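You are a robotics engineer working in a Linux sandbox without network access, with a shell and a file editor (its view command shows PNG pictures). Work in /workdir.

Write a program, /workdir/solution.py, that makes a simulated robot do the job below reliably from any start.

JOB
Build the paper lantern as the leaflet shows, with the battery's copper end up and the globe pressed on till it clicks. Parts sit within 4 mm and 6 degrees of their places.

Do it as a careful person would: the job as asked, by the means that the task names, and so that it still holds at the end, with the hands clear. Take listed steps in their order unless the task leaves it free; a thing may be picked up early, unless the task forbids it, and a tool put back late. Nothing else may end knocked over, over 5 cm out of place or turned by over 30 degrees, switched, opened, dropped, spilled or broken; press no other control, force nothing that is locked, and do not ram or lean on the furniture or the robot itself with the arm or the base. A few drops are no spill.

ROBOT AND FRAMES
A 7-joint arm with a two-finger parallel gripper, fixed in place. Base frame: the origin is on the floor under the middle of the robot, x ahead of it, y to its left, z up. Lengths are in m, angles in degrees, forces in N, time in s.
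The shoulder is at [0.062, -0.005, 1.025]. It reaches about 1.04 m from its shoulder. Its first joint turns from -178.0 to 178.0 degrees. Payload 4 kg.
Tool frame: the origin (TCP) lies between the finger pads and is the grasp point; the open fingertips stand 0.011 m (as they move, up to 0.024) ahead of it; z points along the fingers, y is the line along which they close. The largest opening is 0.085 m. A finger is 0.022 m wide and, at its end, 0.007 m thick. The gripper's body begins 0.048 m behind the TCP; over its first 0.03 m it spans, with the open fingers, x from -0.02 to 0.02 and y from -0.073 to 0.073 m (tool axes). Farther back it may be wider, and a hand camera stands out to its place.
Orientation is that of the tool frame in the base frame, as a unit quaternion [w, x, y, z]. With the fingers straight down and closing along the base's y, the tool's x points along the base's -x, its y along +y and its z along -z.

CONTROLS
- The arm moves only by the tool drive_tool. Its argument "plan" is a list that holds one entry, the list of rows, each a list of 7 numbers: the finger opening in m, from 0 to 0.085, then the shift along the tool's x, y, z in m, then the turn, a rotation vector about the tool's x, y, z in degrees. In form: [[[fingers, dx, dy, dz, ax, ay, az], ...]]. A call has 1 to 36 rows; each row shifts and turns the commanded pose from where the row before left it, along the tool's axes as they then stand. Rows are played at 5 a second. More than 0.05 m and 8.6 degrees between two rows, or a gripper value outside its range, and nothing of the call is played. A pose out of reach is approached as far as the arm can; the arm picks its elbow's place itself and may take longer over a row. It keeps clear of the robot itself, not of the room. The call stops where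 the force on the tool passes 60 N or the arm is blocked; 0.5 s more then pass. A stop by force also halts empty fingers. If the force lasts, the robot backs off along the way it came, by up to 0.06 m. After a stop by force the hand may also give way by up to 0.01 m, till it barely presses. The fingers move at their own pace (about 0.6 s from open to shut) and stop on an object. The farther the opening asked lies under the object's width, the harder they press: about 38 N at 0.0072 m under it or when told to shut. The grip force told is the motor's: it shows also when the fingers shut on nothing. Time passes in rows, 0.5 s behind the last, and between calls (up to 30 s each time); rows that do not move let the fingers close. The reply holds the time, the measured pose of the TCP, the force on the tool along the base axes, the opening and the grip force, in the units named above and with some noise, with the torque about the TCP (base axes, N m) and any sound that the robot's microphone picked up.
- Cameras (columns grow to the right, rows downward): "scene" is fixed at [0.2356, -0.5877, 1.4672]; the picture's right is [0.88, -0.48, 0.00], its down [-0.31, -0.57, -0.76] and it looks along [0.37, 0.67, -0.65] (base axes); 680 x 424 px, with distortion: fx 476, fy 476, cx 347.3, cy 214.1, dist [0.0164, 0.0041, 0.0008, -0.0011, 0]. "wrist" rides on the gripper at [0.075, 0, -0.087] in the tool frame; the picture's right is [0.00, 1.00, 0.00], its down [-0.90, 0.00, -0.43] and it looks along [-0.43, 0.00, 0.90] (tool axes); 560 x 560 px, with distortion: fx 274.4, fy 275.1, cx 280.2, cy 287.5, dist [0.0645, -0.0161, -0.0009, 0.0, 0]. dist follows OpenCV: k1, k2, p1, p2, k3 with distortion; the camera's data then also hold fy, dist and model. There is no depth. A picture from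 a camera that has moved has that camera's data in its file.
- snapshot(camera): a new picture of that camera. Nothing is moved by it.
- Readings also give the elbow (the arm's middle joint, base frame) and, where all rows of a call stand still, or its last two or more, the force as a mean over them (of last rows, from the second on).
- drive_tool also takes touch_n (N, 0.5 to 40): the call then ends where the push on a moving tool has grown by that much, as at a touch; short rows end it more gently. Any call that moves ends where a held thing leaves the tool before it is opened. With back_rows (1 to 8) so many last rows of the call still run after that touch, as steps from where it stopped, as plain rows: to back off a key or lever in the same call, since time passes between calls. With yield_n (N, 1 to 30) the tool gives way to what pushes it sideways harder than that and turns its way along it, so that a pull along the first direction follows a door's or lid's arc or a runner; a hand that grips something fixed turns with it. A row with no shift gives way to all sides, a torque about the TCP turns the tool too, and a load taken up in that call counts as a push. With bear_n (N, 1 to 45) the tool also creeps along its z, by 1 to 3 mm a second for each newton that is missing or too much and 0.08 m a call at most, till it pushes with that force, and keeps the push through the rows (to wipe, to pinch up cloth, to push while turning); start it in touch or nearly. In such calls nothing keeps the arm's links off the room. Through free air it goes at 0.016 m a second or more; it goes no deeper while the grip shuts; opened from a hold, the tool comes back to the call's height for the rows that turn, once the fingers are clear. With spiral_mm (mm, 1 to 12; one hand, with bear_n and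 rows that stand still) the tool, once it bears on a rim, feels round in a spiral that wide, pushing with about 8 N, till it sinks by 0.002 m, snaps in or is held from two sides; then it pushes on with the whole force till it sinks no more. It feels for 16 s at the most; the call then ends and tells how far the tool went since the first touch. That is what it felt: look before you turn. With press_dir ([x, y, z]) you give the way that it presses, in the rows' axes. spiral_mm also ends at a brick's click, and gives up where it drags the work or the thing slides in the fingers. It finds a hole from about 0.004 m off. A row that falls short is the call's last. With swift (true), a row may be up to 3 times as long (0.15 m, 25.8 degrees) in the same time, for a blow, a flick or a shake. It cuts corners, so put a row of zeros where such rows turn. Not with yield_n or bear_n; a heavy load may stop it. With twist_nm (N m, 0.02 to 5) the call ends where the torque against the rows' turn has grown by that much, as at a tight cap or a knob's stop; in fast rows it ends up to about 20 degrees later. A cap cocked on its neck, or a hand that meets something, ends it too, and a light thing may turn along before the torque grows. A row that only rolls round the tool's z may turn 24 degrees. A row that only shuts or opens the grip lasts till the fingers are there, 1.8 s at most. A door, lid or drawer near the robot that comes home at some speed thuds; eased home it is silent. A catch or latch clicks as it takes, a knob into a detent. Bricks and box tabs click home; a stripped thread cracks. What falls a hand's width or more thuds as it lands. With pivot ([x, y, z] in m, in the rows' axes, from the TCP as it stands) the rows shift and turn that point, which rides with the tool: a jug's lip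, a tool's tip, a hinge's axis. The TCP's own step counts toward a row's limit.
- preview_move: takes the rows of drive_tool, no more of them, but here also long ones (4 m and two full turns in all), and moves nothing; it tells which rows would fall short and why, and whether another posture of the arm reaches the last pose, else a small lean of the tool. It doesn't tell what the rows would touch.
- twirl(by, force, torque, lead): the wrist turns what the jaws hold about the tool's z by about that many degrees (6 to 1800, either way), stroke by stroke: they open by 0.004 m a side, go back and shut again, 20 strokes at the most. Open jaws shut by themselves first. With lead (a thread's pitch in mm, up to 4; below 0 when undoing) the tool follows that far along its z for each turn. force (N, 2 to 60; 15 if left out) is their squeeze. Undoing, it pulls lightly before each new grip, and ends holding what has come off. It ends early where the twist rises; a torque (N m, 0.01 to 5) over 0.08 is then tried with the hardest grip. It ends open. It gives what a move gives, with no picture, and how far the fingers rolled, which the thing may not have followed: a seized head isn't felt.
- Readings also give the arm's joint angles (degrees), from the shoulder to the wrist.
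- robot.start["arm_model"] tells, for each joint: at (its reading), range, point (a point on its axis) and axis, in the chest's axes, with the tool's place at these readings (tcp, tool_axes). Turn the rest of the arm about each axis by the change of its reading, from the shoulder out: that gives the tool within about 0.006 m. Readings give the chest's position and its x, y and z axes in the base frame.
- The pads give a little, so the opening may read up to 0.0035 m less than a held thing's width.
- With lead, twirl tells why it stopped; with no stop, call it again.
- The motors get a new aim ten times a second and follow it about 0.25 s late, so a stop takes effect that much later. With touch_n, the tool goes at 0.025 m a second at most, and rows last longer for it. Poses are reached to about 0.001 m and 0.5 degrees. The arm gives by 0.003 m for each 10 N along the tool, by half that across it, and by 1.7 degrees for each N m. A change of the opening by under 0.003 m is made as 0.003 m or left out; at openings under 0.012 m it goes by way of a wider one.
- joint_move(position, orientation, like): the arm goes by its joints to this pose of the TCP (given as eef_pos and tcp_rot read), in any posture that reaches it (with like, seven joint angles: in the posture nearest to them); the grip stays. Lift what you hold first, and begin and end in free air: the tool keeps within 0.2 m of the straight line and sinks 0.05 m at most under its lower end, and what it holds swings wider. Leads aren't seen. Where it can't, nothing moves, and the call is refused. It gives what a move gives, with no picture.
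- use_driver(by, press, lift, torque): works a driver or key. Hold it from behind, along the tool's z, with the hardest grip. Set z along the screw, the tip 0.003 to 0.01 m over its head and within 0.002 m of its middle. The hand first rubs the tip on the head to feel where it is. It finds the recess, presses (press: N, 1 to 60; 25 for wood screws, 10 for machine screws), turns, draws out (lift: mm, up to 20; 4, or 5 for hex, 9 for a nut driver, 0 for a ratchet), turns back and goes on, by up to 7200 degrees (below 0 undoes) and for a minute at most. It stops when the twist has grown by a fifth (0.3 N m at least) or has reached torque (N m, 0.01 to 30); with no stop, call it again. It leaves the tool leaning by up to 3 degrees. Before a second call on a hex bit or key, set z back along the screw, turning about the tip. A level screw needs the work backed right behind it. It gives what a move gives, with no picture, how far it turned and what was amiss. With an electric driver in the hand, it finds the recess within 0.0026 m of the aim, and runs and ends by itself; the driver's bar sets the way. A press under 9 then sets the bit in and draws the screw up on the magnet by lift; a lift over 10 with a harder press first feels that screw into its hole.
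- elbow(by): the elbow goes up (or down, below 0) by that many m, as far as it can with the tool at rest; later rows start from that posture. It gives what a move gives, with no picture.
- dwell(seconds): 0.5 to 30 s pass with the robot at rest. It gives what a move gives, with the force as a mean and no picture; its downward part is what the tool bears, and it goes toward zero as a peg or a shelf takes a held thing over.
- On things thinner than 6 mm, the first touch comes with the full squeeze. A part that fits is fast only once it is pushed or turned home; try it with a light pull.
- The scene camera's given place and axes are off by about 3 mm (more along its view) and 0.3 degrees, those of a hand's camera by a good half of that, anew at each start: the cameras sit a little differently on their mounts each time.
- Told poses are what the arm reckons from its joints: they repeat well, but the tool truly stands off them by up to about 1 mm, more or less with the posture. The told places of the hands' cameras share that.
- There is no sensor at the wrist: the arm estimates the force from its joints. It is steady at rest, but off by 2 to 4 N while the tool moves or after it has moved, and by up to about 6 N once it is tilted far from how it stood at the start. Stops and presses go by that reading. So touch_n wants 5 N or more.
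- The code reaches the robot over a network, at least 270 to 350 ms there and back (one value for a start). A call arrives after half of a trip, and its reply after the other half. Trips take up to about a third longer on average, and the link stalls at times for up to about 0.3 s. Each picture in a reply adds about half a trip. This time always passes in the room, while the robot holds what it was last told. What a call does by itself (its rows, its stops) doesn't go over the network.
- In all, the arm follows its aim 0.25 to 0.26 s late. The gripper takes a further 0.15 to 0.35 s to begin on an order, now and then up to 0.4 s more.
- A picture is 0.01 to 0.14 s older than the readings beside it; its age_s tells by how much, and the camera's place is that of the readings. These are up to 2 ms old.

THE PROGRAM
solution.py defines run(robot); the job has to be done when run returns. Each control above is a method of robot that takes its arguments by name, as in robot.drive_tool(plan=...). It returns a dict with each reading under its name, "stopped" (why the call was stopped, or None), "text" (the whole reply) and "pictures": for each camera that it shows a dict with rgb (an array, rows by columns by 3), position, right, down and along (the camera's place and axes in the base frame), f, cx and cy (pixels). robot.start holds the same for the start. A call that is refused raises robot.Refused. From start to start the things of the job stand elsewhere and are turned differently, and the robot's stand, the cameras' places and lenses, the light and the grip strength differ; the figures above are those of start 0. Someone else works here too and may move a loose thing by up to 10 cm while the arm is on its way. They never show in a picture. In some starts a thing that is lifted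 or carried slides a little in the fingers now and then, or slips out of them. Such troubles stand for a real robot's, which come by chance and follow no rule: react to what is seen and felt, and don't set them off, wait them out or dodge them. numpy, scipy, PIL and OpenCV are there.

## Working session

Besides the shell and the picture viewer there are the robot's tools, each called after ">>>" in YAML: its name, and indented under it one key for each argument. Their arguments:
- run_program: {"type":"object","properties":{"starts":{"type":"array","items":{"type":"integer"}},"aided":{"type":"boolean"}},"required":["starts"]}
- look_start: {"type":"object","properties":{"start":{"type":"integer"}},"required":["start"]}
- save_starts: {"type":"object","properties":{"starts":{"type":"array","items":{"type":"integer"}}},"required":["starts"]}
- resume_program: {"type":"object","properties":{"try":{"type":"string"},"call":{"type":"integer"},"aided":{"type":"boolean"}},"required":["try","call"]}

Start 0 reads:
t: 0.0
eef_pos: [0.4593, 0.2735, 1.0264]
tcp_rot: [0.0, -0.001, 1.0, 0.0]
force: [0.0, 0.0, 0.0]
moment: [0.0, 0.0, 0.0]
opening: 0.0851
grasp_force: 0.1
joint angles: [25.4, 25.8, -14.0, 77.6, 6.2, 77.3, 140.6]
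elbow: [0.2271, 0.0731, 1.404]
chest position: [0.0001, 0.0001, 1.0248]
chest axes: [[1.0, 0.0, 0.0], [0.0, 1.0, 0.0], [0.0, 0.0, 1.0]]
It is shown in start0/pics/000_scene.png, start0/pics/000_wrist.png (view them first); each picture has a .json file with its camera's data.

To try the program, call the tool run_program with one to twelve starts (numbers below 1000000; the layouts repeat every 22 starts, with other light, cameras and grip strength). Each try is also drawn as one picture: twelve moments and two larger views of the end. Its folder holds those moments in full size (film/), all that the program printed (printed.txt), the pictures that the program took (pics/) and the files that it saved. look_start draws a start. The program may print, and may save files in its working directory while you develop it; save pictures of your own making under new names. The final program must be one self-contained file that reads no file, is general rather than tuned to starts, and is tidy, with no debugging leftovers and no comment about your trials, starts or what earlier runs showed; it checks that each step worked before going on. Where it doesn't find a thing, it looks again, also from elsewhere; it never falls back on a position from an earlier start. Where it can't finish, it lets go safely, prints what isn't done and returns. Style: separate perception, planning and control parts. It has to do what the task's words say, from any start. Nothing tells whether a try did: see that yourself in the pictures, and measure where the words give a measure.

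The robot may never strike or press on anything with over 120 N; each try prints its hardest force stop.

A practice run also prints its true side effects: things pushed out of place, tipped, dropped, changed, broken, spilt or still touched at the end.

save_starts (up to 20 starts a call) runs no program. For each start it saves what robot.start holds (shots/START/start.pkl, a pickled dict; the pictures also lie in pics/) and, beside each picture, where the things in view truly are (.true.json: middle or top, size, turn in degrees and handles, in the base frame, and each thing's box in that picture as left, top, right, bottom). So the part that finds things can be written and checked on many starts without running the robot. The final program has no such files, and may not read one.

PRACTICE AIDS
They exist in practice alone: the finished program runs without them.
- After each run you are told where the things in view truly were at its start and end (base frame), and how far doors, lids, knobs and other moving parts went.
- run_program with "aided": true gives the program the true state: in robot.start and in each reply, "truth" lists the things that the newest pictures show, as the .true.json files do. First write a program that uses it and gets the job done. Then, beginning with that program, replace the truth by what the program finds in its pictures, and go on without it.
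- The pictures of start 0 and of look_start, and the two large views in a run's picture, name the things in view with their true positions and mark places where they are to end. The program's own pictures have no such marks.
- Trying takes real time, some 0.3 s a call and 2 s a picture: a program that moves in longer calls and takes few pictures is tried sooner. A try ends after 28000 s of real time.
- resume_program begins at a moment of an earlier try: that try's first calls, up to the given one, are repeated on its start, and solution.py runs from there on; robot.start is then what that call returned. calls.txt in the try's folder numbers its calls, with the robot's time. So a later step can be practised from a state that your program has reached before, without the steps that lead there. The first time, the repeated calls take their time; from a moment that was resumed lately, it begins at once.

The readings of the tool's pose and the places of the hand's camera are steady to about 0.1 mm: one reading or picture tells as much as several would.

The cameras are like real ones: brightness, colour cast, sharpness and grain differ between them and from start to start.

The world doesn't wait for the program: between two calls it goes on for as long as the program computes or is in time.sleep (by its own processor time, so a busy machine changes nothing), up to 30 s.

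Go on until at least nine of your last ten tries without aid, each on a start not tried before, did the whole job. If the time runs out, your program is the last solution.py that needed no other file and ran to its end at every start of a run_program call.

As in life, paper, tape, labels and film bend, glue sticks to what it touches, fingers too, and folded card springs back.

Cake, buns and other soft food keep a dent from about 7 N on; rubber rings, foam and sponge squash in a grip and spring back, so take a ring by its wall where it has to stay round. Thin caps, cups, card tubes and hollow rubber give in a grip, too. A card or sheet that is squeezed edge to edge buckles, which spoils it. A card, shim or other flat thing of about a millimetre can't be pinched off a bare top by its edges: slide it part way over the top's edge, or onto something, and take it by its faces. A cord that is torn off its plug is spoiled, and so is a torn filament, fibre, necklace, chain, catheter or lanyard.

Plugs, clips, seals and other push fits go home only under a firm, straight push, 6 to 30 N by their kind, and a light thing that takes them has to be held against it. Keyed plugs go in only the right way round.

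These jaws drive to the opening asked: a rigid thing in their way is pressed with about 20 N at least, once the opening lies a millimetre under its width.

```bash
cd /workdir; ls -laR . | head -50; cat start0/pics/*.json; nproc; free -g; python3 -c "import cv2, scipy, numpy; print(cv2.__version__, scipy.__version__, numpy.__version__)"
```

```text
.:
total 16
drwxr-xr-x  4 agent agent 4096 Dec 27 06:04 .
drwxr-xr-x 22 root  root  4096 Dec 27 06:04 ..
drwxr-xr-x  2 agent agent 4096 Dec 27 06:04 pics
drwxr-xr-x  3 agent agent 4096 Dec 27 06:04 start0

./pics:
total 8
drwxr-xr-x 2 agent agent 4096 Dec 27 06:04 .
drwxr-xr-x 4 agent agent 4096 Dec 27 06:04 ..

./start0:
total 12
drwxr-xr-x 3 agent agent 4096 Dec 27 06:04 .
drwxr-xr-x 4 agent agent 4096 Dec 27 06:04 ..
drwxr-xr-x 2 agent agent 4096 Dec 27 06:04 pics

./start0/pics:
total 1008
drwxr-xr-x 2 agent agent   4096 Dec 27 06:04 .
drwxr-xr-x 3 agent agent   4096 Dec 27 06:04 ..
-rw-r--r-- 1 agent agent    275 Jan  1  1970 000_scene.json
-rw-r--r-- 1 agent agent 494109 Jan  1  1970 000_scene.png
-rw-r--r-- 1 agent agent    270 Jan  1  1970 000_wrist.json
-rw-r--r-- 1 agent agent 517127 Jan  1  1970 000_wrist.png
{"position": [0.2356, -0.5877, 1.4672], "right": [0.875, -0.4841, 0.0], "down": [-0.3143, -0.568, -0.7607], "along": [0.3683, 0.6656, -0.6491], "f": 476.0, "cx": 347.3, "cy": 214.1, "fy": 476.0, "dist": [0.0164, 0.0041, 0.0008, -0.0011, 0], "model": "radial", "age_s": 0.114}{"position": [0.3842, 0.2741, 1.1137], "right": [-0.0001, 1.0, 0.0006], "down": [0.903, -0.0001, 0.4296], "along": [0.4296, 0.0007, -0.903], "f": 274.4, "cx": 280.2, "cy": 287.5, "fy": 275.1, "dist": [0.0645, -0.0161, -0.0009, 0.0, 0], "model": "radial", "age_s": 0.112}2
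               total        used        free      shared  buff/cache   available
Mem:               3           0           3           0           0           3
Swap:              0           0           0
4.12.0 1.16.1 2.3.5
```

View /workdir/start0/pics/000_scene.png

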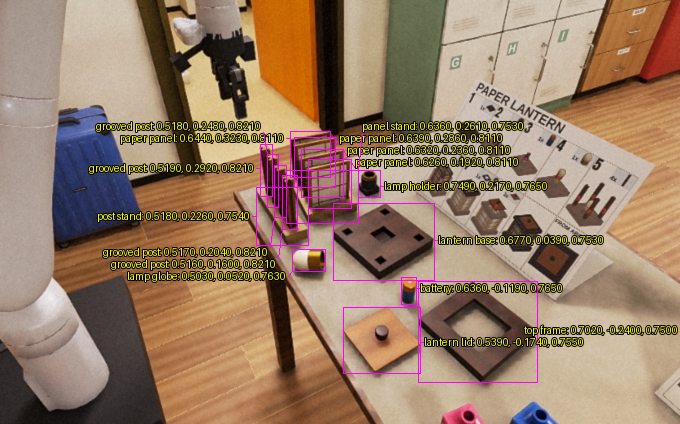

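View /workdir/start0/pics/000_wrist.png

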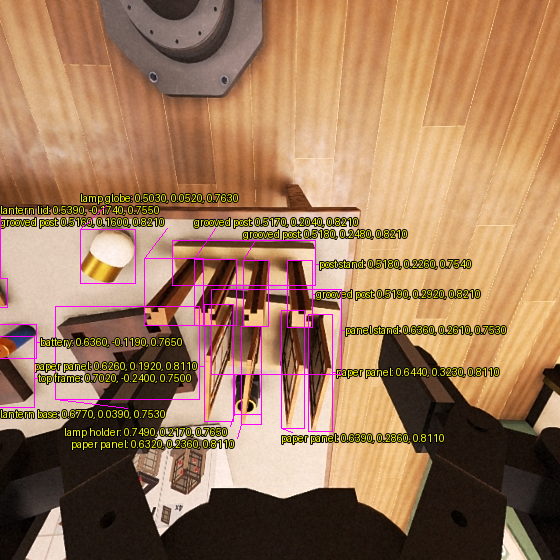

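>>> save_starts:
  starts: [0,1,2,3,4,5,6,7,8,9,10,11,12,13,14,15,16,17,18,19]

```text
shots/0: start.pkl, pics/000_scene.true.json, pics/000_wrist.true.json
shots/1: start.pkl, pics/000_scene.true.json, pics/000_wrist.true.json
shots/2: start.pkl, pics/000_scene.true.json, pics/000_wrist.true.json
shots/3: start.pkl, pics/000_scene.true.json, pics/000_wrist.true.json
shots/4: start.pkl, pics/000_scene.true.json, pics/000_wrist.true.json
shots/5: start.pkl, pics/000_scene.true.json, pics/000_wrist.true.json
shots/6: start.pkl, pics/000_scene.true.json, pics/000_wrist.true.json
shots/7: start.pkl, pics/000_scene.true.json, pics/000_wrist.true.json
shots/8: start.pkl, pics/000_scene.true.json, pics/000_wrist.true.json
shots/9: start.pkl, pics/000_scene.true.json, pics/000_wrist.true.json
shots/10: start.pkl, pics/000_scene.true.json, pics/000_wrist.true.json
shots/11: start.pkl, pics/000_scene.true.json, pics/000_wrist.true.json
shots/12: start.pkl, pics/000_scene.true.json, pics/000_wrist.true.json
shots/13: start.pkl, pics/000_scene.true.json, pics/000_wrist.true.json
shots/14: start.pkl, pics/000_scene.true.json, pics/000_wrist.true.json
shots/15: start.pkl, pics/000_scene.true.json, pics/000_wrist.true.json
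shots/16: start.pkl, pics/000_scene.true.json, pics/000_wrist.true.json
shots/17: start.pkl, pics/000_scene.true.json, pics/000_wrist.true.json
shots/18: start.pkl, pics/000_scene.true.json, pics/000_wrist.true.json
shots/19: start.pkl, pics/000_scene.true.json, pics/000_wrist.true.json
```

>>> save_starts:
  starts: [20,21]

```text
shots/20: start.pkl, pics/000_scene.true.json, pics/000_wrist.true.json
shots/21: start.pkl, pics/000_scene.true.json, pics/000_wrist.true.json
```

```bash
cd /workdir; ls shots/0 shots/0/pics; cat shots/0/pics/000_scene.true.json; echo; python3 -c "
import pickle
s=pickle.load(open('shots/0/start.pkl','rb'))
for k,v in s.items():
    if k=='pictures':
        for c,p in v.items():
            print(c,{a:(b.shape if hasattr(b,'shape') else b) for a,b in p.items()})
    else: print(k,v)
"; pip list 2>/dev/null
```

```text
shots/0:
pics
start.pkl

shots/0/pics:
000_scene.json
000_scene.png
000_scene.true.json
000_wrist.json
000_wrist.png
000_wrist.true.json
{"time_s": 0.0, "things": [{"name": "lantern base", "centre": [0.677, 0.039, 0.753], "size": [0.156, 0.156, 0.026], "yaw": -171.0, "tilt": 0, "foot_top_z": [0.74, 0.766], "box": [333, 203, 434, 280]}, {"name": "lamp holder", "centre": [0.749, 0.217, 0.765], "size": [0.04, 0.04, 0.051], "yaw": 1.0, "tilt": 0, "foot_top_z": [0.74, 0.791], "box": [358, 170, 380, 197]}, {"name": "battery", "centre": [0.636, -0.119, 0.765], "size": [0.026, 0.026, 0.05], "yaw": -127.0, "tilt": 0, "foot_top_z": [0.74, 0.79], "box": [401, 277, 416, 304]}, {"name": "grooved post", "centre": [0.519, 0.292, 0.821], "size": [0.018, 0.018, 0.15], "yaw": 89.0, "tilt": 0, "foot_top_z": [0.746, 0.896], "box": [260, 144, 272, 196]}, {"name": "paper panel", "centre": [0.644, 0.323, 0.811], "size": [0.099, 0.005, 0.131], "yaw":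 -8.0, "tilt": 3, "foot_top_z": [0.746, 0.877], "box": [290, 131, 330, 177]}, {"name": "grooved post", "centre": [0.518, 0.248, 0.821], "size": [0.018, 0.018, 0.15], "yaw": 179.0, "tilt": 0, "foot_top_z": [0.746, 0.896], "box": [267, 154, 278, 207]}, {"name": "paper panel", "centre": [0.639, 0.286, 0.811], "size": [0.099, 0.005, 0.131], "yaw": -8.0, "tilt": 3, "foot_top_z": [0.746, 0.877], "box": [294, 137, 335, 187]}, {"name": "grooved post", "centre": [0.517, 0.204, 0.821], "size": [0.018, 0.018, 0.15], "yaw": 89.0, "tilt": 0, "foot_top_z": [0.746, 0.896], "box": [274, 165, 286, 217]}, {"name": "paper panel", "centre": [0.632, 0.236, 0.811], "size": [0.099, 0.005, 0.131], "yaw": -8.0, "tilt": 3, "foot_top_z": [0.746, 0.877], "box": [301, 149, 343, 197]}, {"name": "grooved post", "centre": [0.516, 0.16, 0.821], "size": [0.018, 0.018, 0.15], "yaw": 179.0, "tilt": 0, "foot_top_z": [0.746, 0.896], "box": [282, 175, 297, 229]}, {"name": "paper panel", "centre": [0.626, 0.192, 0.811], "size": [0.099, 0.005, 0.131], "yaw": -8.0, "tilt": 3, "foot_top_z": [0.746, 0.877], "box": [308, 159, 351, 208]}, {"name": "top frame", "centre": [0.702, -0.24, 0.75], "size": [0.148, 0.148, 0.02], "yaw": -81.0, "tilt": 0, "foot_top_z": [0.74, 0.76], "box": [418, 281, 537, 382]}, {"name": "lantern lid", "centre": [0.539, -0.174, 0.755], "size": [0.1, 0.1, 0.031], "yaw": 4.0, "tilt": 0, "foot_top_z": [0.74, 0.771], "box": [343, 307, 420, 373]}, {"name": "lamp globe", "centre": [0.503, 0.052, 0.763], "size": [0.045, 0.045, 0.063], "yaw": -146.0, "tilt": 100, "foot_top_z": [0.727, 0.798], "box": [292, 249, 325, 271]}, {"name": "post stand", "centre": [0.518, 0.226, 0.754], "size": [0.184, 0.052, 0.028], "yaw": -91.0, "tilt": 0, "foot_top_z": [0.74, 0.768], "box": [256, 187, 308, 245]}, {"name": "panel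 stand", "centre": [0.636, 0.261, 0.753], "size": [0.184, 0.124, 0.026], "yaw": -98.0, "tilt": 0, "foot_top_z": [0.74, 0.766], "box": [286, 170, 358, 223]}]}
stopped None
text t: 0.0
eef_pos: [0.4593, 0.2735, 1.0264]
tcp_rot: [0.0, -0.001, 1.0, 0.0]
force: [0.0, 0.0, 0.0]
moment: [0.0, 0.0, 0.0]
opening: 0.0851
grasp_force: 0.1
joint angles: [25.4, 25.8, -14.0, 77.6, 6.2, 77.3, 140.6]
elbow: [0.2271, 0.0731, 1.404]
chest position: [0.0001, 0.0001, 1.0248]
chest axes: [[1.0, 0.0, 0.0], [0.0, 1.0, 0.0], [0.0, 0.0, 1.0]]
t 0.0
eef_pos [0.4593, 0.2735, 1.0264]
tcp_rot [0.0, -0.001, 1.0, 0.0]
force [0.0, 0.0, 0.0]
moment [0.0, 0.0, 0.0]
opening 0.0851
grasp_force 0.1
joint angles [25.4, 25.8, -14.0, 77.6, 6.2, 77.3, 140.6]
elbow [0.2271, 0.0731, 1.404]
chest position [0.0001, 0.0001, 1.0248]
chest axes [[1.0, 0.0, 0.0], [0.0, 1.0, 0.0], [0.0, 0.0, 1.0]]
scene {'position': (3,), 'right': (3,), 'down': (3,), 'along': (3,), 'f': 476.0, 'cx': 347.3, 'cy': 214.1, 'fy': 476.0, 'dist': (5,), 'model': 'radial', 'age_s': 0.114, 'rgb': (424, 680, 3)}
wrist {'position': (3,), 'right': (3,), 'down': (3,), 'along': (3,), 'f': 274.4, 'cx': 280.2, 'cy': 287.5, 'fy': 275.1, 'dist': (5,), 'model': 'radial', 'age_s': 0.112, 'rgb': (560, 560, 3)}
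arm_model {'at': [25.43, 25.82, -14.02, 77.6, 6.17, 77.31, 140.63], 'range': [[-175.0, 175.0], [-126.0, 126.0], [-175.0, 175.0], [2.0, 145.0], [-175.0, 175.0], [-117.0, 117.0], [-175.0, 175.0]], 'point': [[0.06, 0.0, -0.1284], [0.0623, -0.0049, 0.0], [0.1478, 0.0287, 0.1894], [0.2267, 0.0731, 0.3794], [0.3797, 0.2073, 0.3344], [0.4594, 0.2732, 0.3111], [0.4592, 0.2734, 0.1437]], 'axis': [[0.0, 0.0, 1.0], [-0.4294, 0.9031, 0.0], [-0.3934, -0.1871, -0.9001], [-0.6136, 0.7825, 0.1055], [-0.7532, -0.6202, 0.2194], [-0.6355, 0.7721, 0.0007], [0.0003, -0.0007, 1.0]], 'slides': [False, False, False, False, False, False, False], 'tcp': [0.4592, 0.2735, 0.0016], 'tool_axes': [[-1.0, -0.0015, 0.0003], [-0.0015, 1.0, 0.0007], [-0.0003, 0.0007, -1.0]]}
```

```bash
cd /workdir; python3 -c "
import cv2,numpy as np
for n,rng in enumerate([range(0,6),range(6,12),range(12,18),range(18,22)]):
    ims=[cv2.imread(f'shots/{i}/pics/000_scene.png') for i in rng]
    while len(ims)<6: ims.append(np.zeros_like(ims[0]))
    cv2.imwrite(f'/tmp/m{n}.png',np.vstack([np.hstack(ims[i:i+2]) for i in (0,2,4)]))
im=cv2.imread('shots/0/pics/000_scene.png')
cv2.imwrite('/tmp/a.png',cv2.resize(im[70:400,230:680],None,fx=3.5,fy=3.5,interpolation=cv2.INTER_CUBIC))
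"
```

```text
(no output)
```

View /tmp/a.png

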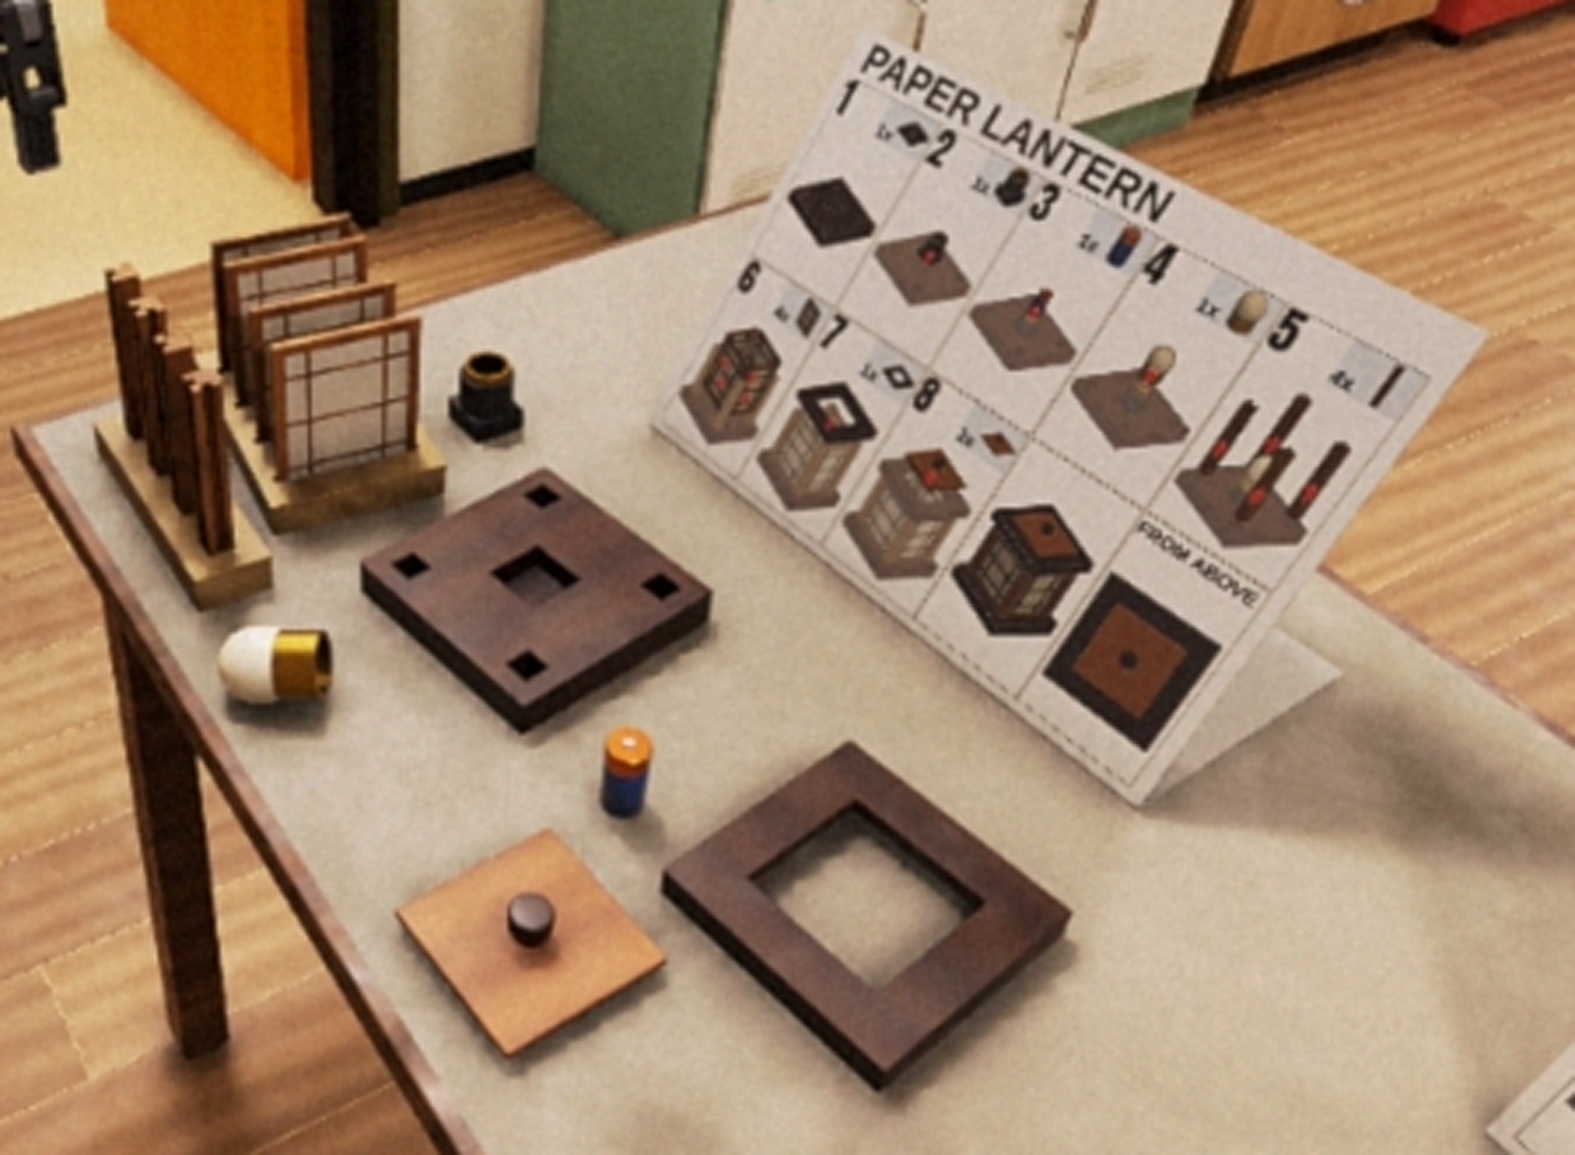

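View /tmp/m0.png

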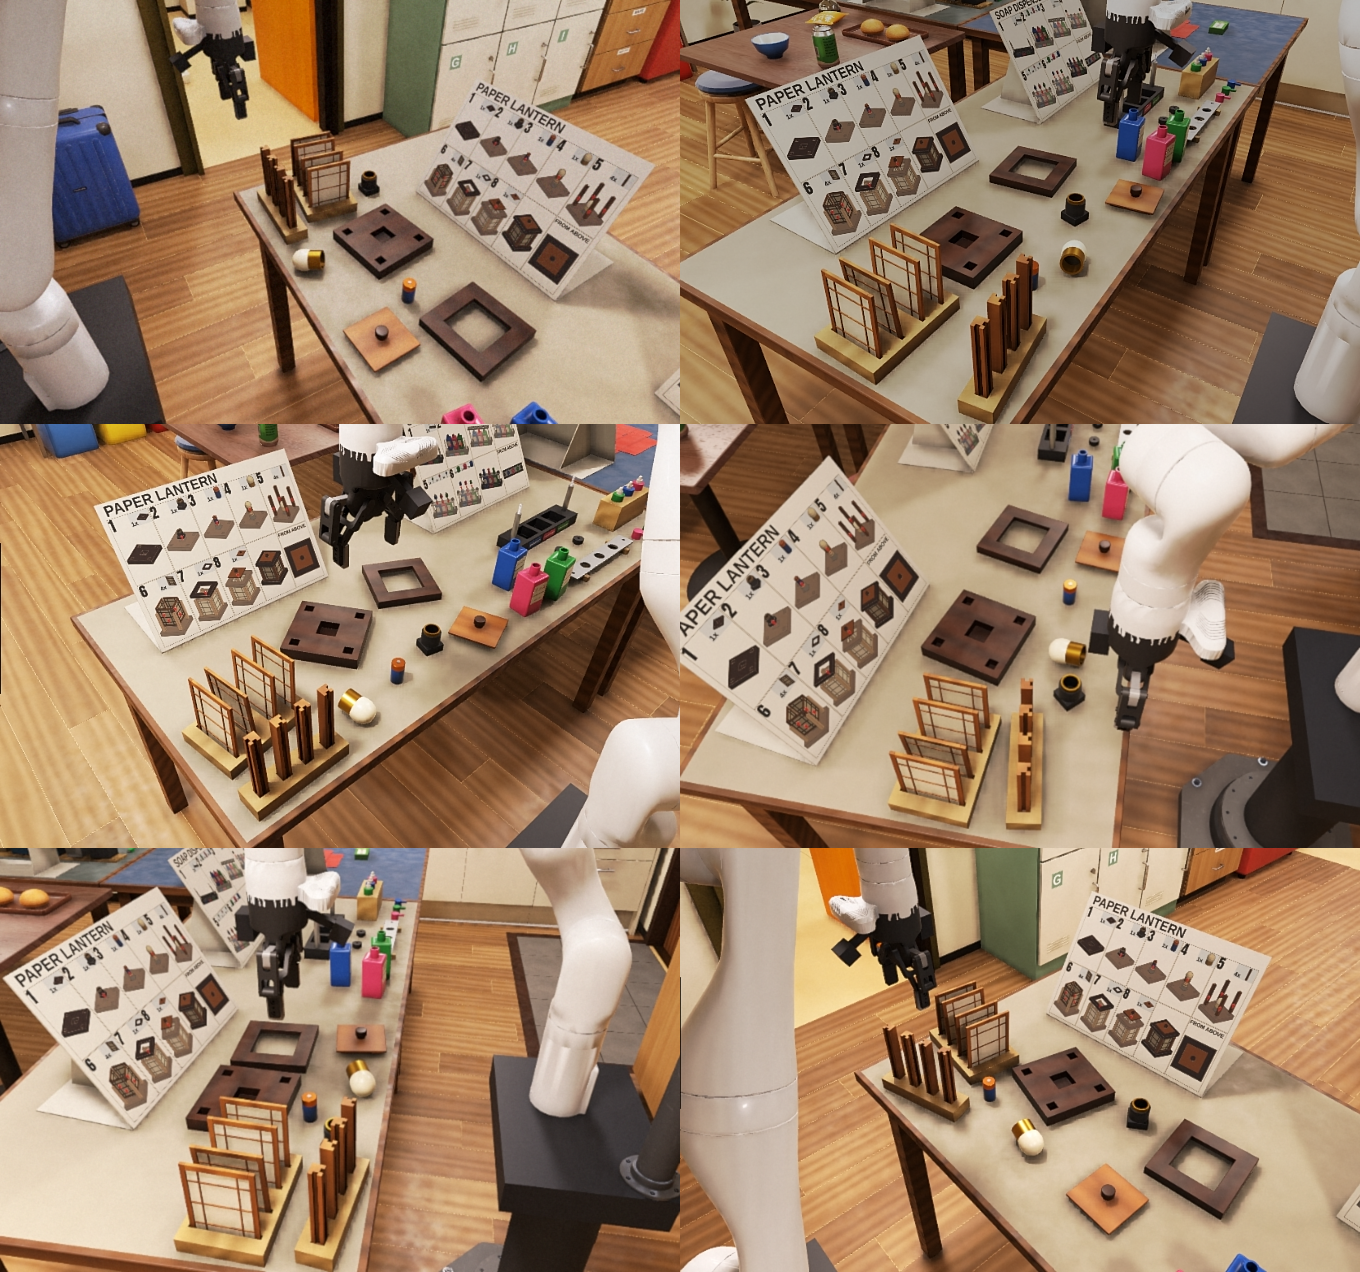

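View /tmp/m1.png

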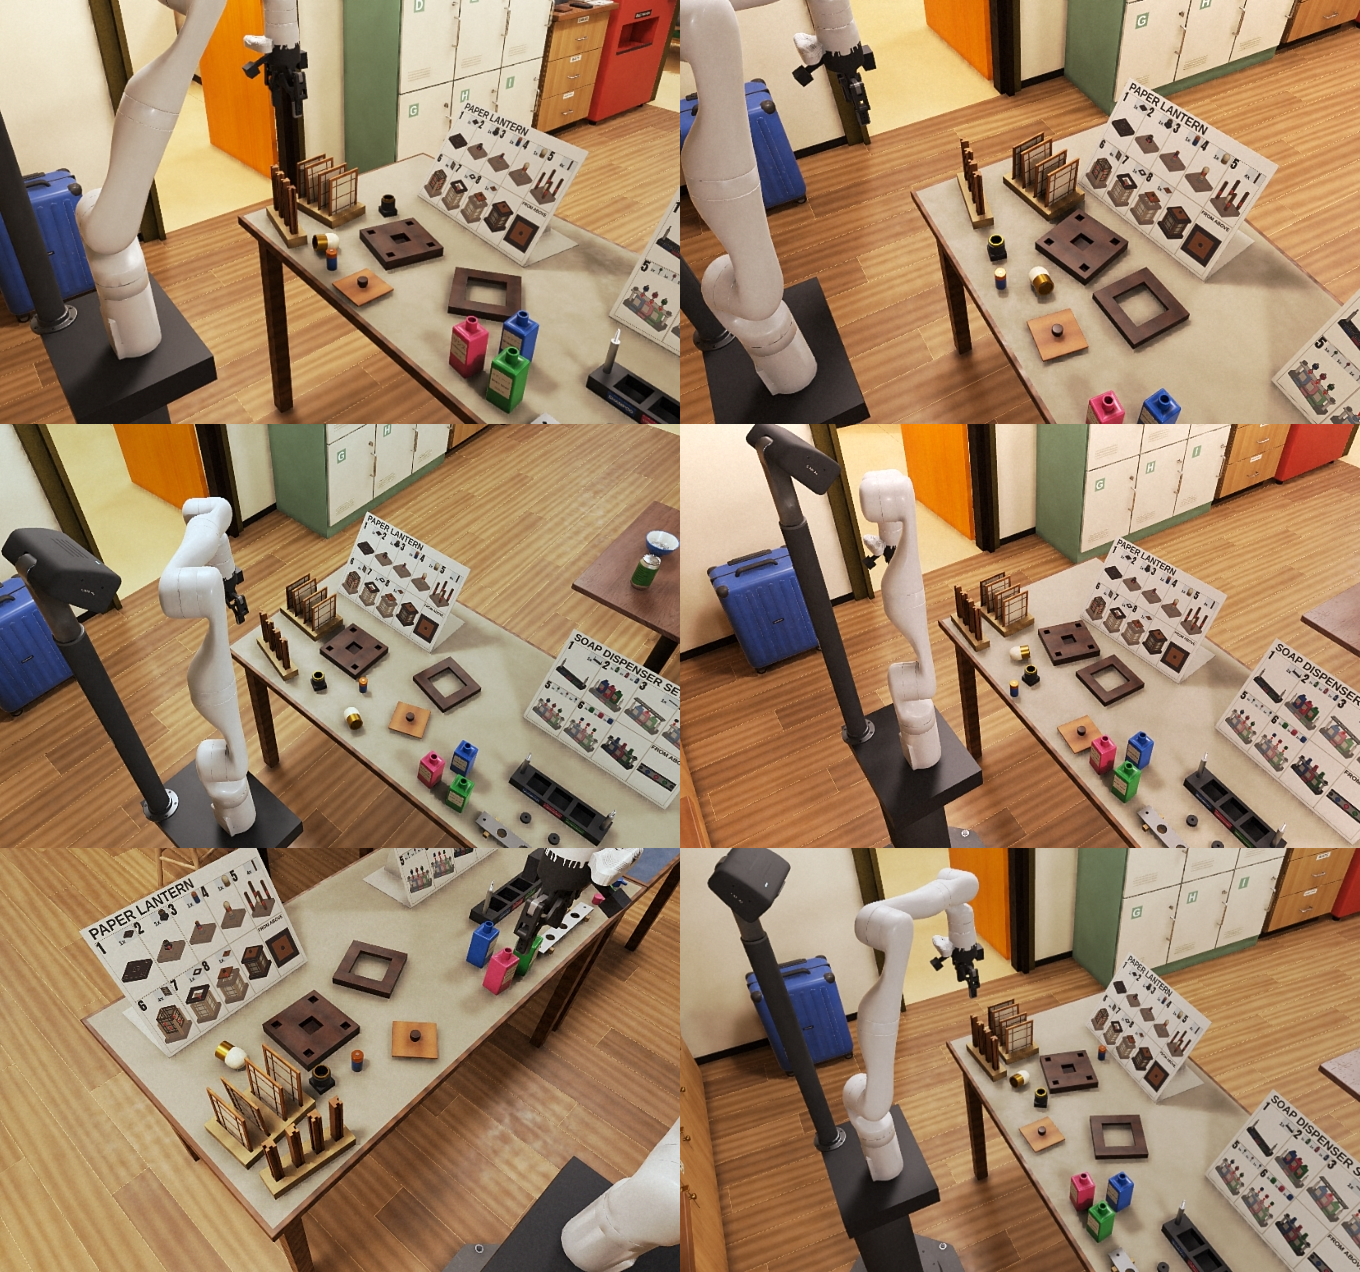

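View /tmp/m2.png

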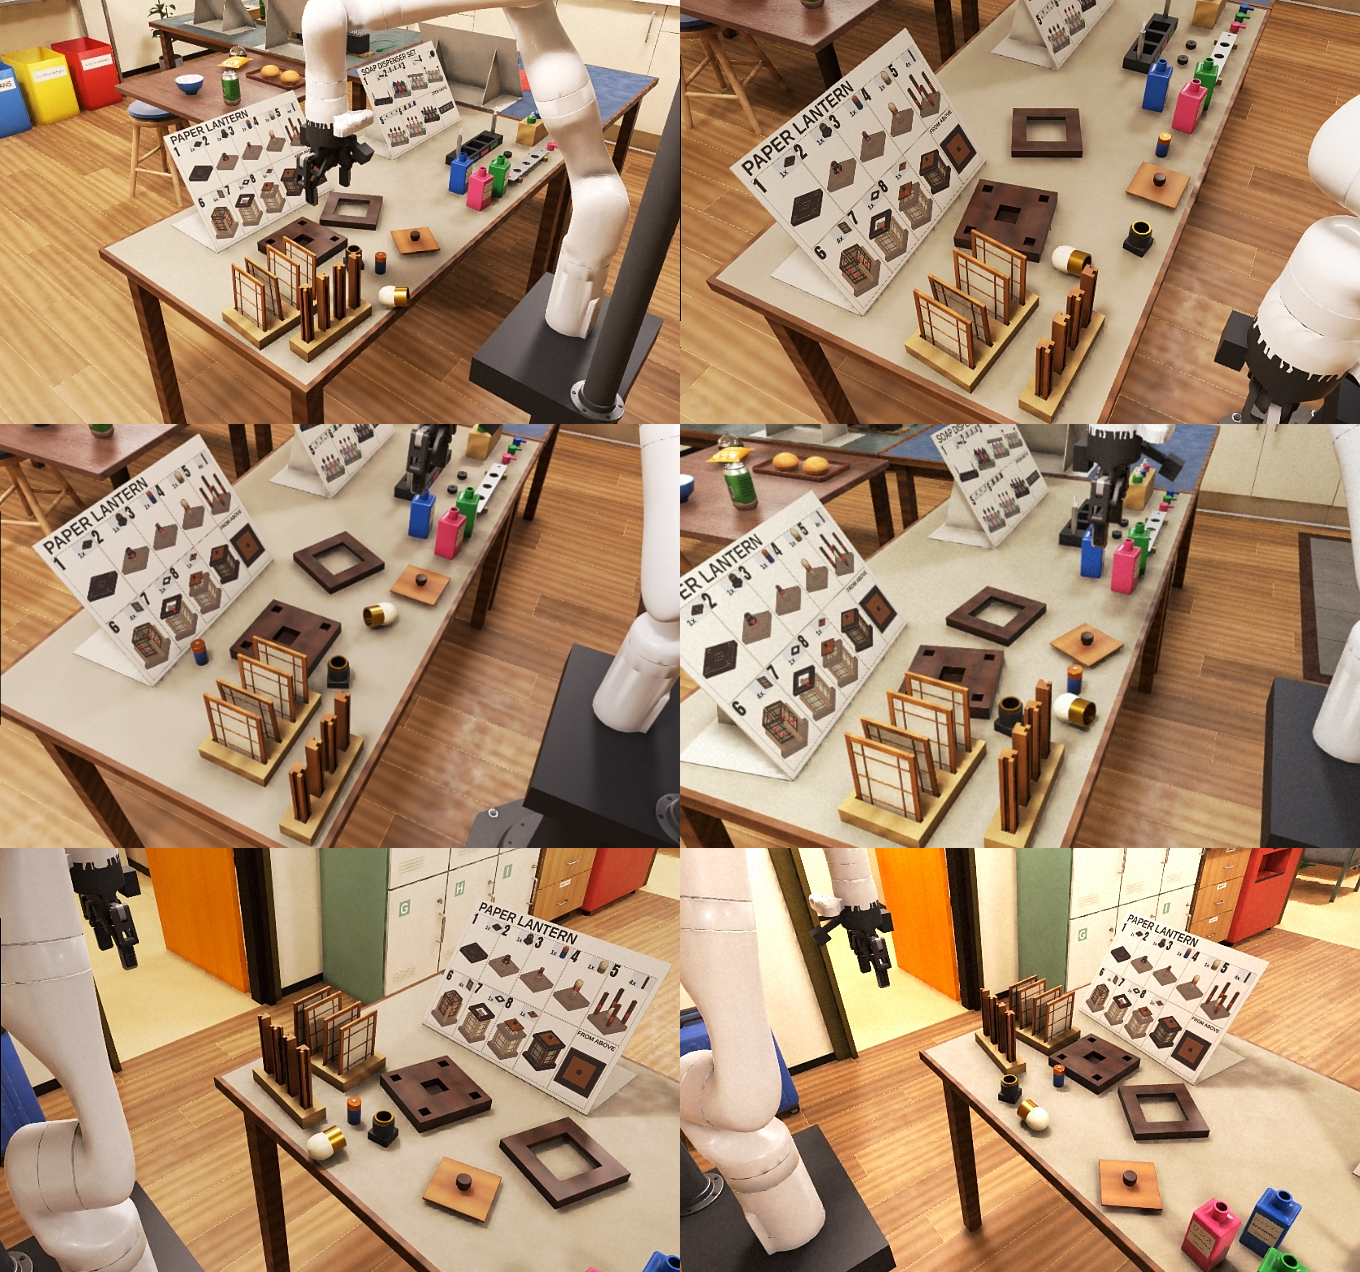

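```bash
cd /workdir; python3 -c "
import json,pickle
import collections
D=collections.defaultdict(list)
for i in range(22):
    t=json.load(open(f'shots/{i}/pics/000_scene.true.json'))['things']
    s=pickle.load(open(f'shots/{i}/start.pkl','rb'))
    print(i,s['eef_pos'],s['tcp_rot'],s['chest position'],s['pictures']['scene']['position'],round(s['pictures']['scene']['f']),round(s['pictures']['wrist']['f']), len(t))
    for o in t: D[o['name']].append((i,o))
for n in D:
    if n in ('grooved post','paper panel'): continue
    print(n, len(D[n]), set(tuple(o['size']) for i,o in D[n]))
    print('  ',' | '.join('%d: %.3f %.3f %.3f y%d t%d'%(i,*o['centre'],o['yaw'],o['tilt']) for i,o in D[n]))
"
```

```text
0 [0.4593, 0.2735, 1.0264] [0.0, -0.001, 1.0, 0.0] [0.0001, 0.0001, 1.0248] [ 0.2356 -0.5877  1.4672] 476 274 16
1 [0.4582, -0.1401, 1.0242] [0.001, -0.001, 1.0, 0.0] [0.0001, -0.0001, 1.0247] [0.1588 0.6496 1.3957] 571 274 16
2 [0.4904, 0.0237, 1.0852] [0.0, 0.0, 1.0, 0.0] [0.0002, 0.0001, 1.0248] [0.0193 0.4644 1.4946] 541 274 16
3 [0.4847, 0.2458, 1.006] [0.0, 0.001, 1.0, 0.0] [0.0001, 0.0002, 1.0249] [0.5337 0.634  1.5906] 571 274 16
4 [0.5001, 0.1649, 1.0067] [0.001, 0.0, 1.0, 0.0] [-0.0, 0.0, 1.0249] [0.3048 0.8431 1.3886] 571 274 16
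5 [0.4458, 0.3101, 1.0436] [0.0, -0.001, 1.0, 0.0] [0.0, 0.0, 1.0247] [ 0.114  -0.3517  1.533 ] 540 274 16
6 [0.5229, 0.1493, 1.0888] [0.0, 0.0, 1.0, 0.001] [-0.0001, 0.0001, 1.0248] [-0.1162 -0.9485  1.5391] 571 274 16
7 [0.3581, 0.2915, 1.0907] [0.0, 0.0, 1.0, 0.0] [0.0, 0.0, 1.0247] [ 0.1919 -0.7223  1.7762] 571 274 15
8 [0.3434, 0.3053, 1.0695] [0.0, 0.0, 1.0, 0.0] [0.0, 0.0001, 1.0247] [-0.2217 -0.6387  2.1488] 571 274 15
9 [0.2225, 0.4023, 1.0002] [0.0, 0.0, 1.0, 0.0] [-0.0001, 0.0002, 1.0247] [-0.2343 -0.9278  2.0019] 571 274 16
10 [0.4128, -0.2018, 1.0859] [0.001, 0.0, 1.0, 0.001] [0.0001, 0.0, 1.0247] [0.1965 0.4462 1.6005] 480 274 16
11 [0.4326, 0.2502, 1.0719] [0.0, 0.0, 1.0, 0.0] [0.0, 0.0, 1.0246] [-0.0279 -1.0443  2.0353] 571 274 16
12 [0.4678, 0.2769, 1.0269] [0.001, 0.0, 1.0, 0.001] [-0.0, -0.0001, 1.0249] [-0.1625  0.9745  1.5544] 571 274 16
13 [0.3138, 0.4062, 0.9924] [0.0, 0.0, 1.0, 0.001] [-0.0, -0.0001, 1.0249] [0.407  0.7091 1.519 ] 563 274 15
14 [0.4593, -0.0192, 1.0872] [0.001, -0.001, 1.0, -0.001] [0.0, -0.0001, 1.0247] [0.2273 0.7337 1.5238] 554 274 15
15 [0.4598, -0.0227, 1.0231] [0.001, 0.0, 1.0, 0.0] [0.0, -0.0002, 1.0249] [0.2924 0.7624 1.3732] 571 274 16
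16 [0.2749, 0.3686, 1.0596] [0.0, 0.0, 1.0, 0.0] [-0.0001, 0.0, 1.0249] [ 0.0115 -0.4863  1.4486] 560 274 15
17 [0.3671, 0.2809, 0.9916] [0.0, 0.0, 1.0, -0.001] [-0.0, 0.0001, 1.0248] [ 0.0881 -0.5675  1.3745] 437 274 15
18 [0.4356, -0.1482, 1.0537] [0.0, 0.001, 1.0, -0.001] [-0.0001, 0.0001, 1.025] [0.3285 0.6425 1.4567] 571 274 15
19 [0.3311, 0.3658, 1.043] [0.0, 0.0, 1.0, 0.001] [-0.0, -0.0002, 1.0248] [-0.1433 -0.5985  1.7775] 571 274 16
20 [0.5127, -0.1777, 1.0126] [-0.001, -0.002, 1.0, 0.0] [0.0001, -0.0001, 1.0247] [0.3051 0.7942 1.8198] 571 274 16
21 [0.3463, 0.3427, 1.0439] [0.0, 0.0, 1.0, 0.001] [0.0, 0.0, 1.0248] [ 0.0665 -0.4142  1.4113] 477 274 16
lantern base 22 {(0.156, 0.156, 0.026)}
   0: 0.677 0.039 0.753 y-171 t0 | 1: 0.681 0.000 0.753 y-90 t0 | 2: 0.685 -0.054 0.753 y-143 t0 | 3: 0.741 0.011 0.753 y165 t0 | 4: 0.601 0.100 0.753 y-92 t0 | 5: 0.698 0.193 0.753 y-15 t0 | 6: 0.703 -0.061 0.753 y76 t0 | 7: 0.734 -0.009 0.753 y-74 t0 | 8: 0.669 0.153 0.753 y-1 t0 | 9: 0.642 0.128 0.753 y164 t0 | 10: 0.742 0.022 0.753 y-1 t0 | 11: 0.693 0.089 0.753 y-16 t0 | 12: 0.661 0.160 0.753 y-1 t0 | 13: 0.748 0.088 0.753 y102 t0 | 14: 0.660 0.123 0.753 y-90 t0 | 15: 0.684 0.088 0.753 y-77 t0 | 16: 0.690 0.039 0.753 y73 t0 | 17: 0.750 -0.002 0.753 y94 t0 | 18: 0.759 -0.027 0.753 y-168 t0 | 19: 0.662 0.082 0.753 y-88 t0 | 20: 0.805 -0.025 0.753 y-18 t0 | 21: 0.753 0.184 0.753 y-84 t0
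lamp holder 22 {(0.04, 0.04, 0.051)}
   0: 0.749 0.217 0.765 y1 t0 | 1: 0.554 -0.195 0.765 y-16 t0 | 2: 0.528 -0.192 0.765 y167 t0 | 3: 0.560 0.107 0.765 y136 t0 | 4: 0.428 0.179 0.765 y-102 t0 | 5: 0.743 0.030 0.765 y-143 t0 | 6: 0.787 0.086 0.765 y-106 t0 | 7: 0.552 0.075 0.765 y-14 t0 | 8: 0.500 0.145 0.765 y152 t0 | 9: 0.452 0.065 0.765 y7 t0 | 10: 0.621 0.102 0.765 y175 t0 | 11: 0.554 0.017 0.765 y-124 t0 | 12: 0.520 0.137 0.765 y56 t0 | 13: 0.513 0.035 0.765 y80 t0 | 14: 0.530 0.158 0.765 y-156 t0 | 15: 0.551 0.149 0.765 y169 t0 | 16: 0.537 0.022 0.765 y-168 t0 | 17: 0.522 0.034 0.765 y118 t0 | 18: 0.561 -0.011 0.765 y66 t0 | 19: 0.477 0.060 0.765 y120 t0 | 20: 0.611 -0.042 0.765 y-73 t0 | 21: 0.514 0.232 0.765 y18 t0
battery 22 {(0.026, 0.026, 0.05)}
   0: 0.636 -0.119 0.765 y-127 t0 | 1: 0.526 0.021 0.765 y-16 t0 | 2: 0.505 -0.078 0.765 y59 t0 | 3: 0.592 -0.115 0.765 y-160 t0 | 4: 0.484 0.115 0.765 y145 t0 | 5: 0.569 0.273 0.765 y48 t0 | 6: 0.514 -0.031 0.765 y64 t0 | 7: 0.517 -0.012 0.765 y-145 t0 | 8: 0.579 0.033 0.765 y-175 t0 | 9: 0.380 0.046 0.765 y12 t0 | 10: 0.599 0.019 0.765 y158 t0 | 11: 0.830 0.104 0.765 y-173 t0 | 12: 0.460 0.112 0.765 y-79 t0 | 13: 0.549 -0.229 0.765 y-122 t0 | 14: 0.782 0.231 0.765 y1 t0 | 15: 0.483 0.030 0.765 y49 t0 | 16: 0.527 0.089 0.765 y-78 t0 | 17: 0.635 -0.001 0.765 y14 t0 | 18: 0.623 -0.026 0.765 y-155 t0 | 19: 0.539 -0.058 0.765 y-53 t0 | 20: 0.634 0.043 0.765 y-44 t0 | 21: 0.720 0.323 0.765 y-178 t0
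top frame 22 {(0.148, 0.148, 0.02)}
   0: 0.702 -0.240 0.750 y-81 t0 | 1: 0.712 -0.301 0.750 y7 t0 | 2: 0.720 -0.298 0.750 y-117 t0 | 3: 0.712 -0.265 0.750 y-15 t0 | 4: 0.595 -0.081 0.750 y92 t0 | 5: 0.739 -0.119 0.750 y-172 t0 | 6: 0.718 -0.327 0.750 y-142 t0 | 7: 0.752 -0.214 0.750 y-89 t0 | 8: 0.766 -0.143 0.750 y76 t0 | 9: 0.646 -0.073 0.750 y-93 t0 | 10: 0.783 -0.216 0.750 y-156 t0 | 11: 0.686 -0.210 0.750 y154 t0 | 12: 0.673 -0.045 0.750 y-150 t0 | 13: 0.793 -0.180 0.750 y26 t0 | 14: 0.685 -0.143 0.750 y-27 t0 | 15: 0.696 -0.136 0.750 y-11 t0 | 16: 0.720 -0.222 0.750 y-108 t0 | 17: 0.735 -0.209 0.750 y145 t0 | 18: 0.795 -0.265 0.750 y23 t0 | 19: 0.674 -0.143 0.750 y-82 t0 | 20: 0.842 -0.277 0.750 y-4 t0 | 21: 0.744 -0.022 0.750 y-101 t0
lantern lid 22 {(0.1, 0.1, 0.031)}
   0: 0.539 -0.174 0.755 y4 t0 | 1: 0.479 -0.322 0.755 y-173 t0 | 2: 0.500 -0.312 0.755 y21 t0 | 3: 0.539 -0.257 0.755 y173 t0 | 4: 0.431 -0.136 0.755 y99 t0 | 5: 0.565 -0.050 0.755 y89 t0 | 6: 0.520 -0.142 0.755 y179 t0 | 7: 0.559 -0.186 0.755 y-10 t0 | 8: 0.587 -0.142 0.755 y22 t0 | 9: 0.447 -0.187 0.755 y-7 t0 | 10: 0.558 -0.122 0.755 y-49 t0 | 11: 0.495 -0.100 0.755 y2 t0 | 12: 0.463 -0.034 0.755 y-40 t0 | 13: 0.526 -0.127 0.755 y-92 t0 | 14: 0.491 -0.150 0.755 y178 t0 | 15: 0.497 -0.099 0.755 y-116 t0 | 16: 0.547 -0.151 0.755 y-69 t0 | 17: 0.538 -0.292 0.755 y136 t0 | 18: 0.578 -0.257 0.755 y-102 t0 | 19: 0.493 -0.212 0.755 y-20 t0 | 20: 0.606 -0.253 0.755 y133 t0 | 21: 0.552 -0.100 0.755 y55 t0
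lamp globe 22 {(0.045, 0.045, 0.063)}
   0: 0.503 0.052 0.763 y-146 t100 | 1: 0.490 -0.066 0.763 y-38 t100 | 2: 0.485 0.037 0.763 y166 t100 | 3: 0.578 0.026 0.763 y55 t100 | 4: 0.408 0.023 0.763 y153 t100 | 5: 0.543 0.125 0.763 y-28 t100 | 6: 0.550 0.040 0.763 y-15 t100 | 7: 0.594 -0.054 0.763 y22 t100 | 8: 0.474 -0.020 0.763 y33 t100 | 9: 0.477 0.165 0.763 y-140 t100 | 10: 0.798 0.198 0.763 y132 t100 | 11: 0.537 0.121 0.763 y71 t100 | 12: 0.370 0.188 0.763 y79 t100 | 13: 0.604 0.135 0.763 y18 t100 | 14: 0.523 -0.015 0.763 y-166 t100 | 15: 0.466 0.099 0.763 y-18 t100 | 16: 0.434 0.060 0.763 y168 t100 | 17: 0.509 -0.067 0.763 y-60 t100 | 18: 0.579 -0.120 0.763 y162 t100 | 19: 0.464 -0.019 0.763 y-2 t100 | 20: 0.577 -0.125 0.763 y-84 t100 | 21: 0.582 0.132 0.763 y-16 t100
post stand 18 {(0.184, 0.052, 0.028)}
   0: 0.518 0.226 0.754 y-91 t0 | 1: 0.466 0.191 0.754 y-82 t0 | 2: 0.457 0.195 0.754 y-88 t0 | 3: 0.608 0.255 0.754 y-81 t0 | 4: 0.406 0.312 0.754 y-98 t0 | 5: 0.473 0.362 0.754 y-74 t0 | 6: 0.520 0.186 0.754 y-103 t0 | 7: 0.581 0.258 0.754 y-102 t0 | 8: 0.485 0.316 0.754 y-105 t0 | 9: 0.407 0.357 0.754 y-93 t0 | 11: 0.479 0.261 0.754 y-85 t0 | 12: 0.415 0.334 0.754 y-93 t0 | 13: 0.540 0.307 0.754 y-93 t0 | 15: 0.476 0.275 0.754 y-89 t0 | 16: 0.474 0.222 0.754 y-95 t0 | 17: 0.598 0.179 0.754 y-100 t0 | 19: 0.465 0.301 0.754 y-96 t0 | 21: 0.513 0.395 0.754 y-94 t0
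panel stand 11 {(0.184, 0.124, 0.026)}
   0: 0.636 0.261 0.753 y-98 t0 | 2: 0.593 0.199 0.753 y-80 t0 | 3: 0.731 0.265 0.753 y-93 t0 | 4: 0.538 0.318 0.753 y-93 t0 | 5: 0.634 0.410 0.753 y-97 t0 | 6: 0.667 0.208 0.753 y-84 t0 | 9: 0.547 0.368 0.753 y-87 t0 | 11: 0.594 0.314 0.753 y-89 t0 | 12: 0.544 0.365 0.753 y-95 t0 | 19: 0.613 0.305 0.753 y-96 t0 | 21: 0.627 0.411 0.753 y-91 t0
pink conditioner bottle 6 {(0.048, 0.048, 0.116)}
   1: 0.480 -0.445 0.798 y-96 t0 | 10: 0.530 -0.395 0.798 y-96 t0 | 14: 0.480 -0.295 0.798 y-96 t0 | 15: 0.480 -0.345 0.798 y-96 t0 | 18: 0.580 -0.445 0.798 y-96 t0 | 20: 0.580 -0.445 0.798 y-96 t0
green body soap bottle 1 {(0.048, 0.048, 0.116)}
   10: 0.525 -0.490 0.798 y-82 t0
blue shampoo bottle 1 {(0.048, 0.048, 0.116)}
   20: 0.665 -0.490 0.798 y-85 t0
```

```bash
mkdir -p /workdir/dev && cd /workdir && cat > dev/base_lib.py <<'EOF'
import numpy as np, pickle, time
from scipy.spatial.transform import Rotation as Rot
def q2R(q): return Rot.from_quat([q[1],q[2],q[3],q[0]]).as_matrix()
def R2q(R):
    q=Rot.from_matrix(R).as_quat(); return [float(q[3]),float(q[0]),float(q[1]),float(q[2])]
def rotv(v): return Rot.from_rotvec(np.radians(v)).as_matrix()
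DOWN=np.diag([-1.,1,-1])
def down(yaw=0,pitch=0): return rotv([0,0,yaw])@DOWN@rotv([0,pitch,0])
CAM=np.array([0.075,0,-0.087])
class Arm:
    def __init__(s,robot):
        s.r=robot; s.take(robot.start); s.p=s.mp.copy(); s.R=s.mR.copy(); s.g=0.085; s.log=[]
    def take(s,o):
        s.o=o; s.mp=np.array(o['eef_pos']); s.mR=q2R(o['tcp_rot']); return o
    def rows(s,p,R,step=0.045,ang=8.,g=None):
        d=np.array(p)-s.p; rv=Rot.from_matrix(s.R.T@R).as_rotvec()
        n=max(1,int(np.ceil(max(np.linalg.norm(d)/step,np.degrees(np.linalg.norm(rv))/ang))))
        out=[]; Rc=s.R
        for i in range(n):
            out.append([s.g if g is None else g]+list(Rc.T@d/n)+list(np.degrees(rv/n))); Rc=Rc@Rot.from_rotvec(rv/n).as_matrix()
        return [[float(x) for x in r] for r in out]
    def go(s,p,R=None,step=0.045,ang=8.,**kw):
        R=s.R if R is None else R
        rows=s.rows(p,R,step,ang)
        for i in range(0,len(rows),36):
            o=s.take(s.r.drive_tool(plan=[rows[i:i+36]],**kw))
            if o['stopped']: break
        s.p=np.array(p,float); s.R=R
        if o['stopped']: print('STOP',o['stopped']); s.p=s.mp.copy(); s.R=s.mR.copy()
        return o
    def grip(s,g):
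        s.g=g; return s.take(s.r.drive_tool(plan=[[[g,0,0,0,0,0,0]]]))
    def snap(s,tag,cam='wrist'):
        o=s.r.snapshot(camera=cam); s.log.append((tag,o)); return o
    def lookat(s,t,dist,yaw=0,pitch=0):
        R=down(yaw,pitch); al=R@np.array([-0.4296,0,0.903])
        return s.go(np.array(t)-al*dist-R@CAM,R)
EOF
cat dev/base_lib.py > solution.py; cat >> solution.py <<'EOF'
def run(robot):
    a=Arm(robot)
    print(robot.start.keys())
    T={}
    for t in robot.start['truth']['things'] if isinstance(robot.start['truth'],dict) else robot.start['truth']: T.setdefault(t['name'],[]).append(t)
    print(T)
    t0=time.time()
    o=a.go([0.55,0.05,1.15],down(0,-25)); print(o['text'],o.keys(),o['pictures'].keys(),time.time()-t0)
    o=a.snap('ov'); print(o['text'],o.keys(),time.time()-t0)
    o=a.go([0.55,0.05,1.15],down(0,25)); print(o['text']); a.snap('ov2')
    o=a.go([0.62,0.05,1.05],down(0,0)); a.snap('ov3')
    o=a.go([0.72,0.1,0.95],down(0,-35)); print(o['text']); a.snap('leaf')
    o=a.go([0.72,-0.1,0.95],down(0,-35)); a.snap('leaf2')
    a.go([0.6,0,1.0],down(0,0))
    for n in ['lantern base','top frame','lantern lid','battery','lamp globe','lamp holder']:
        c=np.array(T[n][0]['centre'])
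        a.go([a.p[0],a.p[1],1.0])
        a.go([c[0],c[1],1.0])
        a.go([c[0]-0.01,c[1],0.85 if n!='lamp holder' else 0.92]); a.snap(n)
    a.go([a.p[0],a.p[1],1.0])
    for c in [T['post stand'][0]['centre'],T['panel stand'][0]['centre']]:
        a.go([c[0],c[1],1.0]); a.go([c[0],c[1],0.93]); a.snap('stand');a.go([c[0]+0.04,c[1],0.93]); a.snap('stand'); a.go([c[0],c[1],1.0])
    pickle.dump(a.log,open('log.pkl','wb'))
EOF
```

```text
(no output)
```

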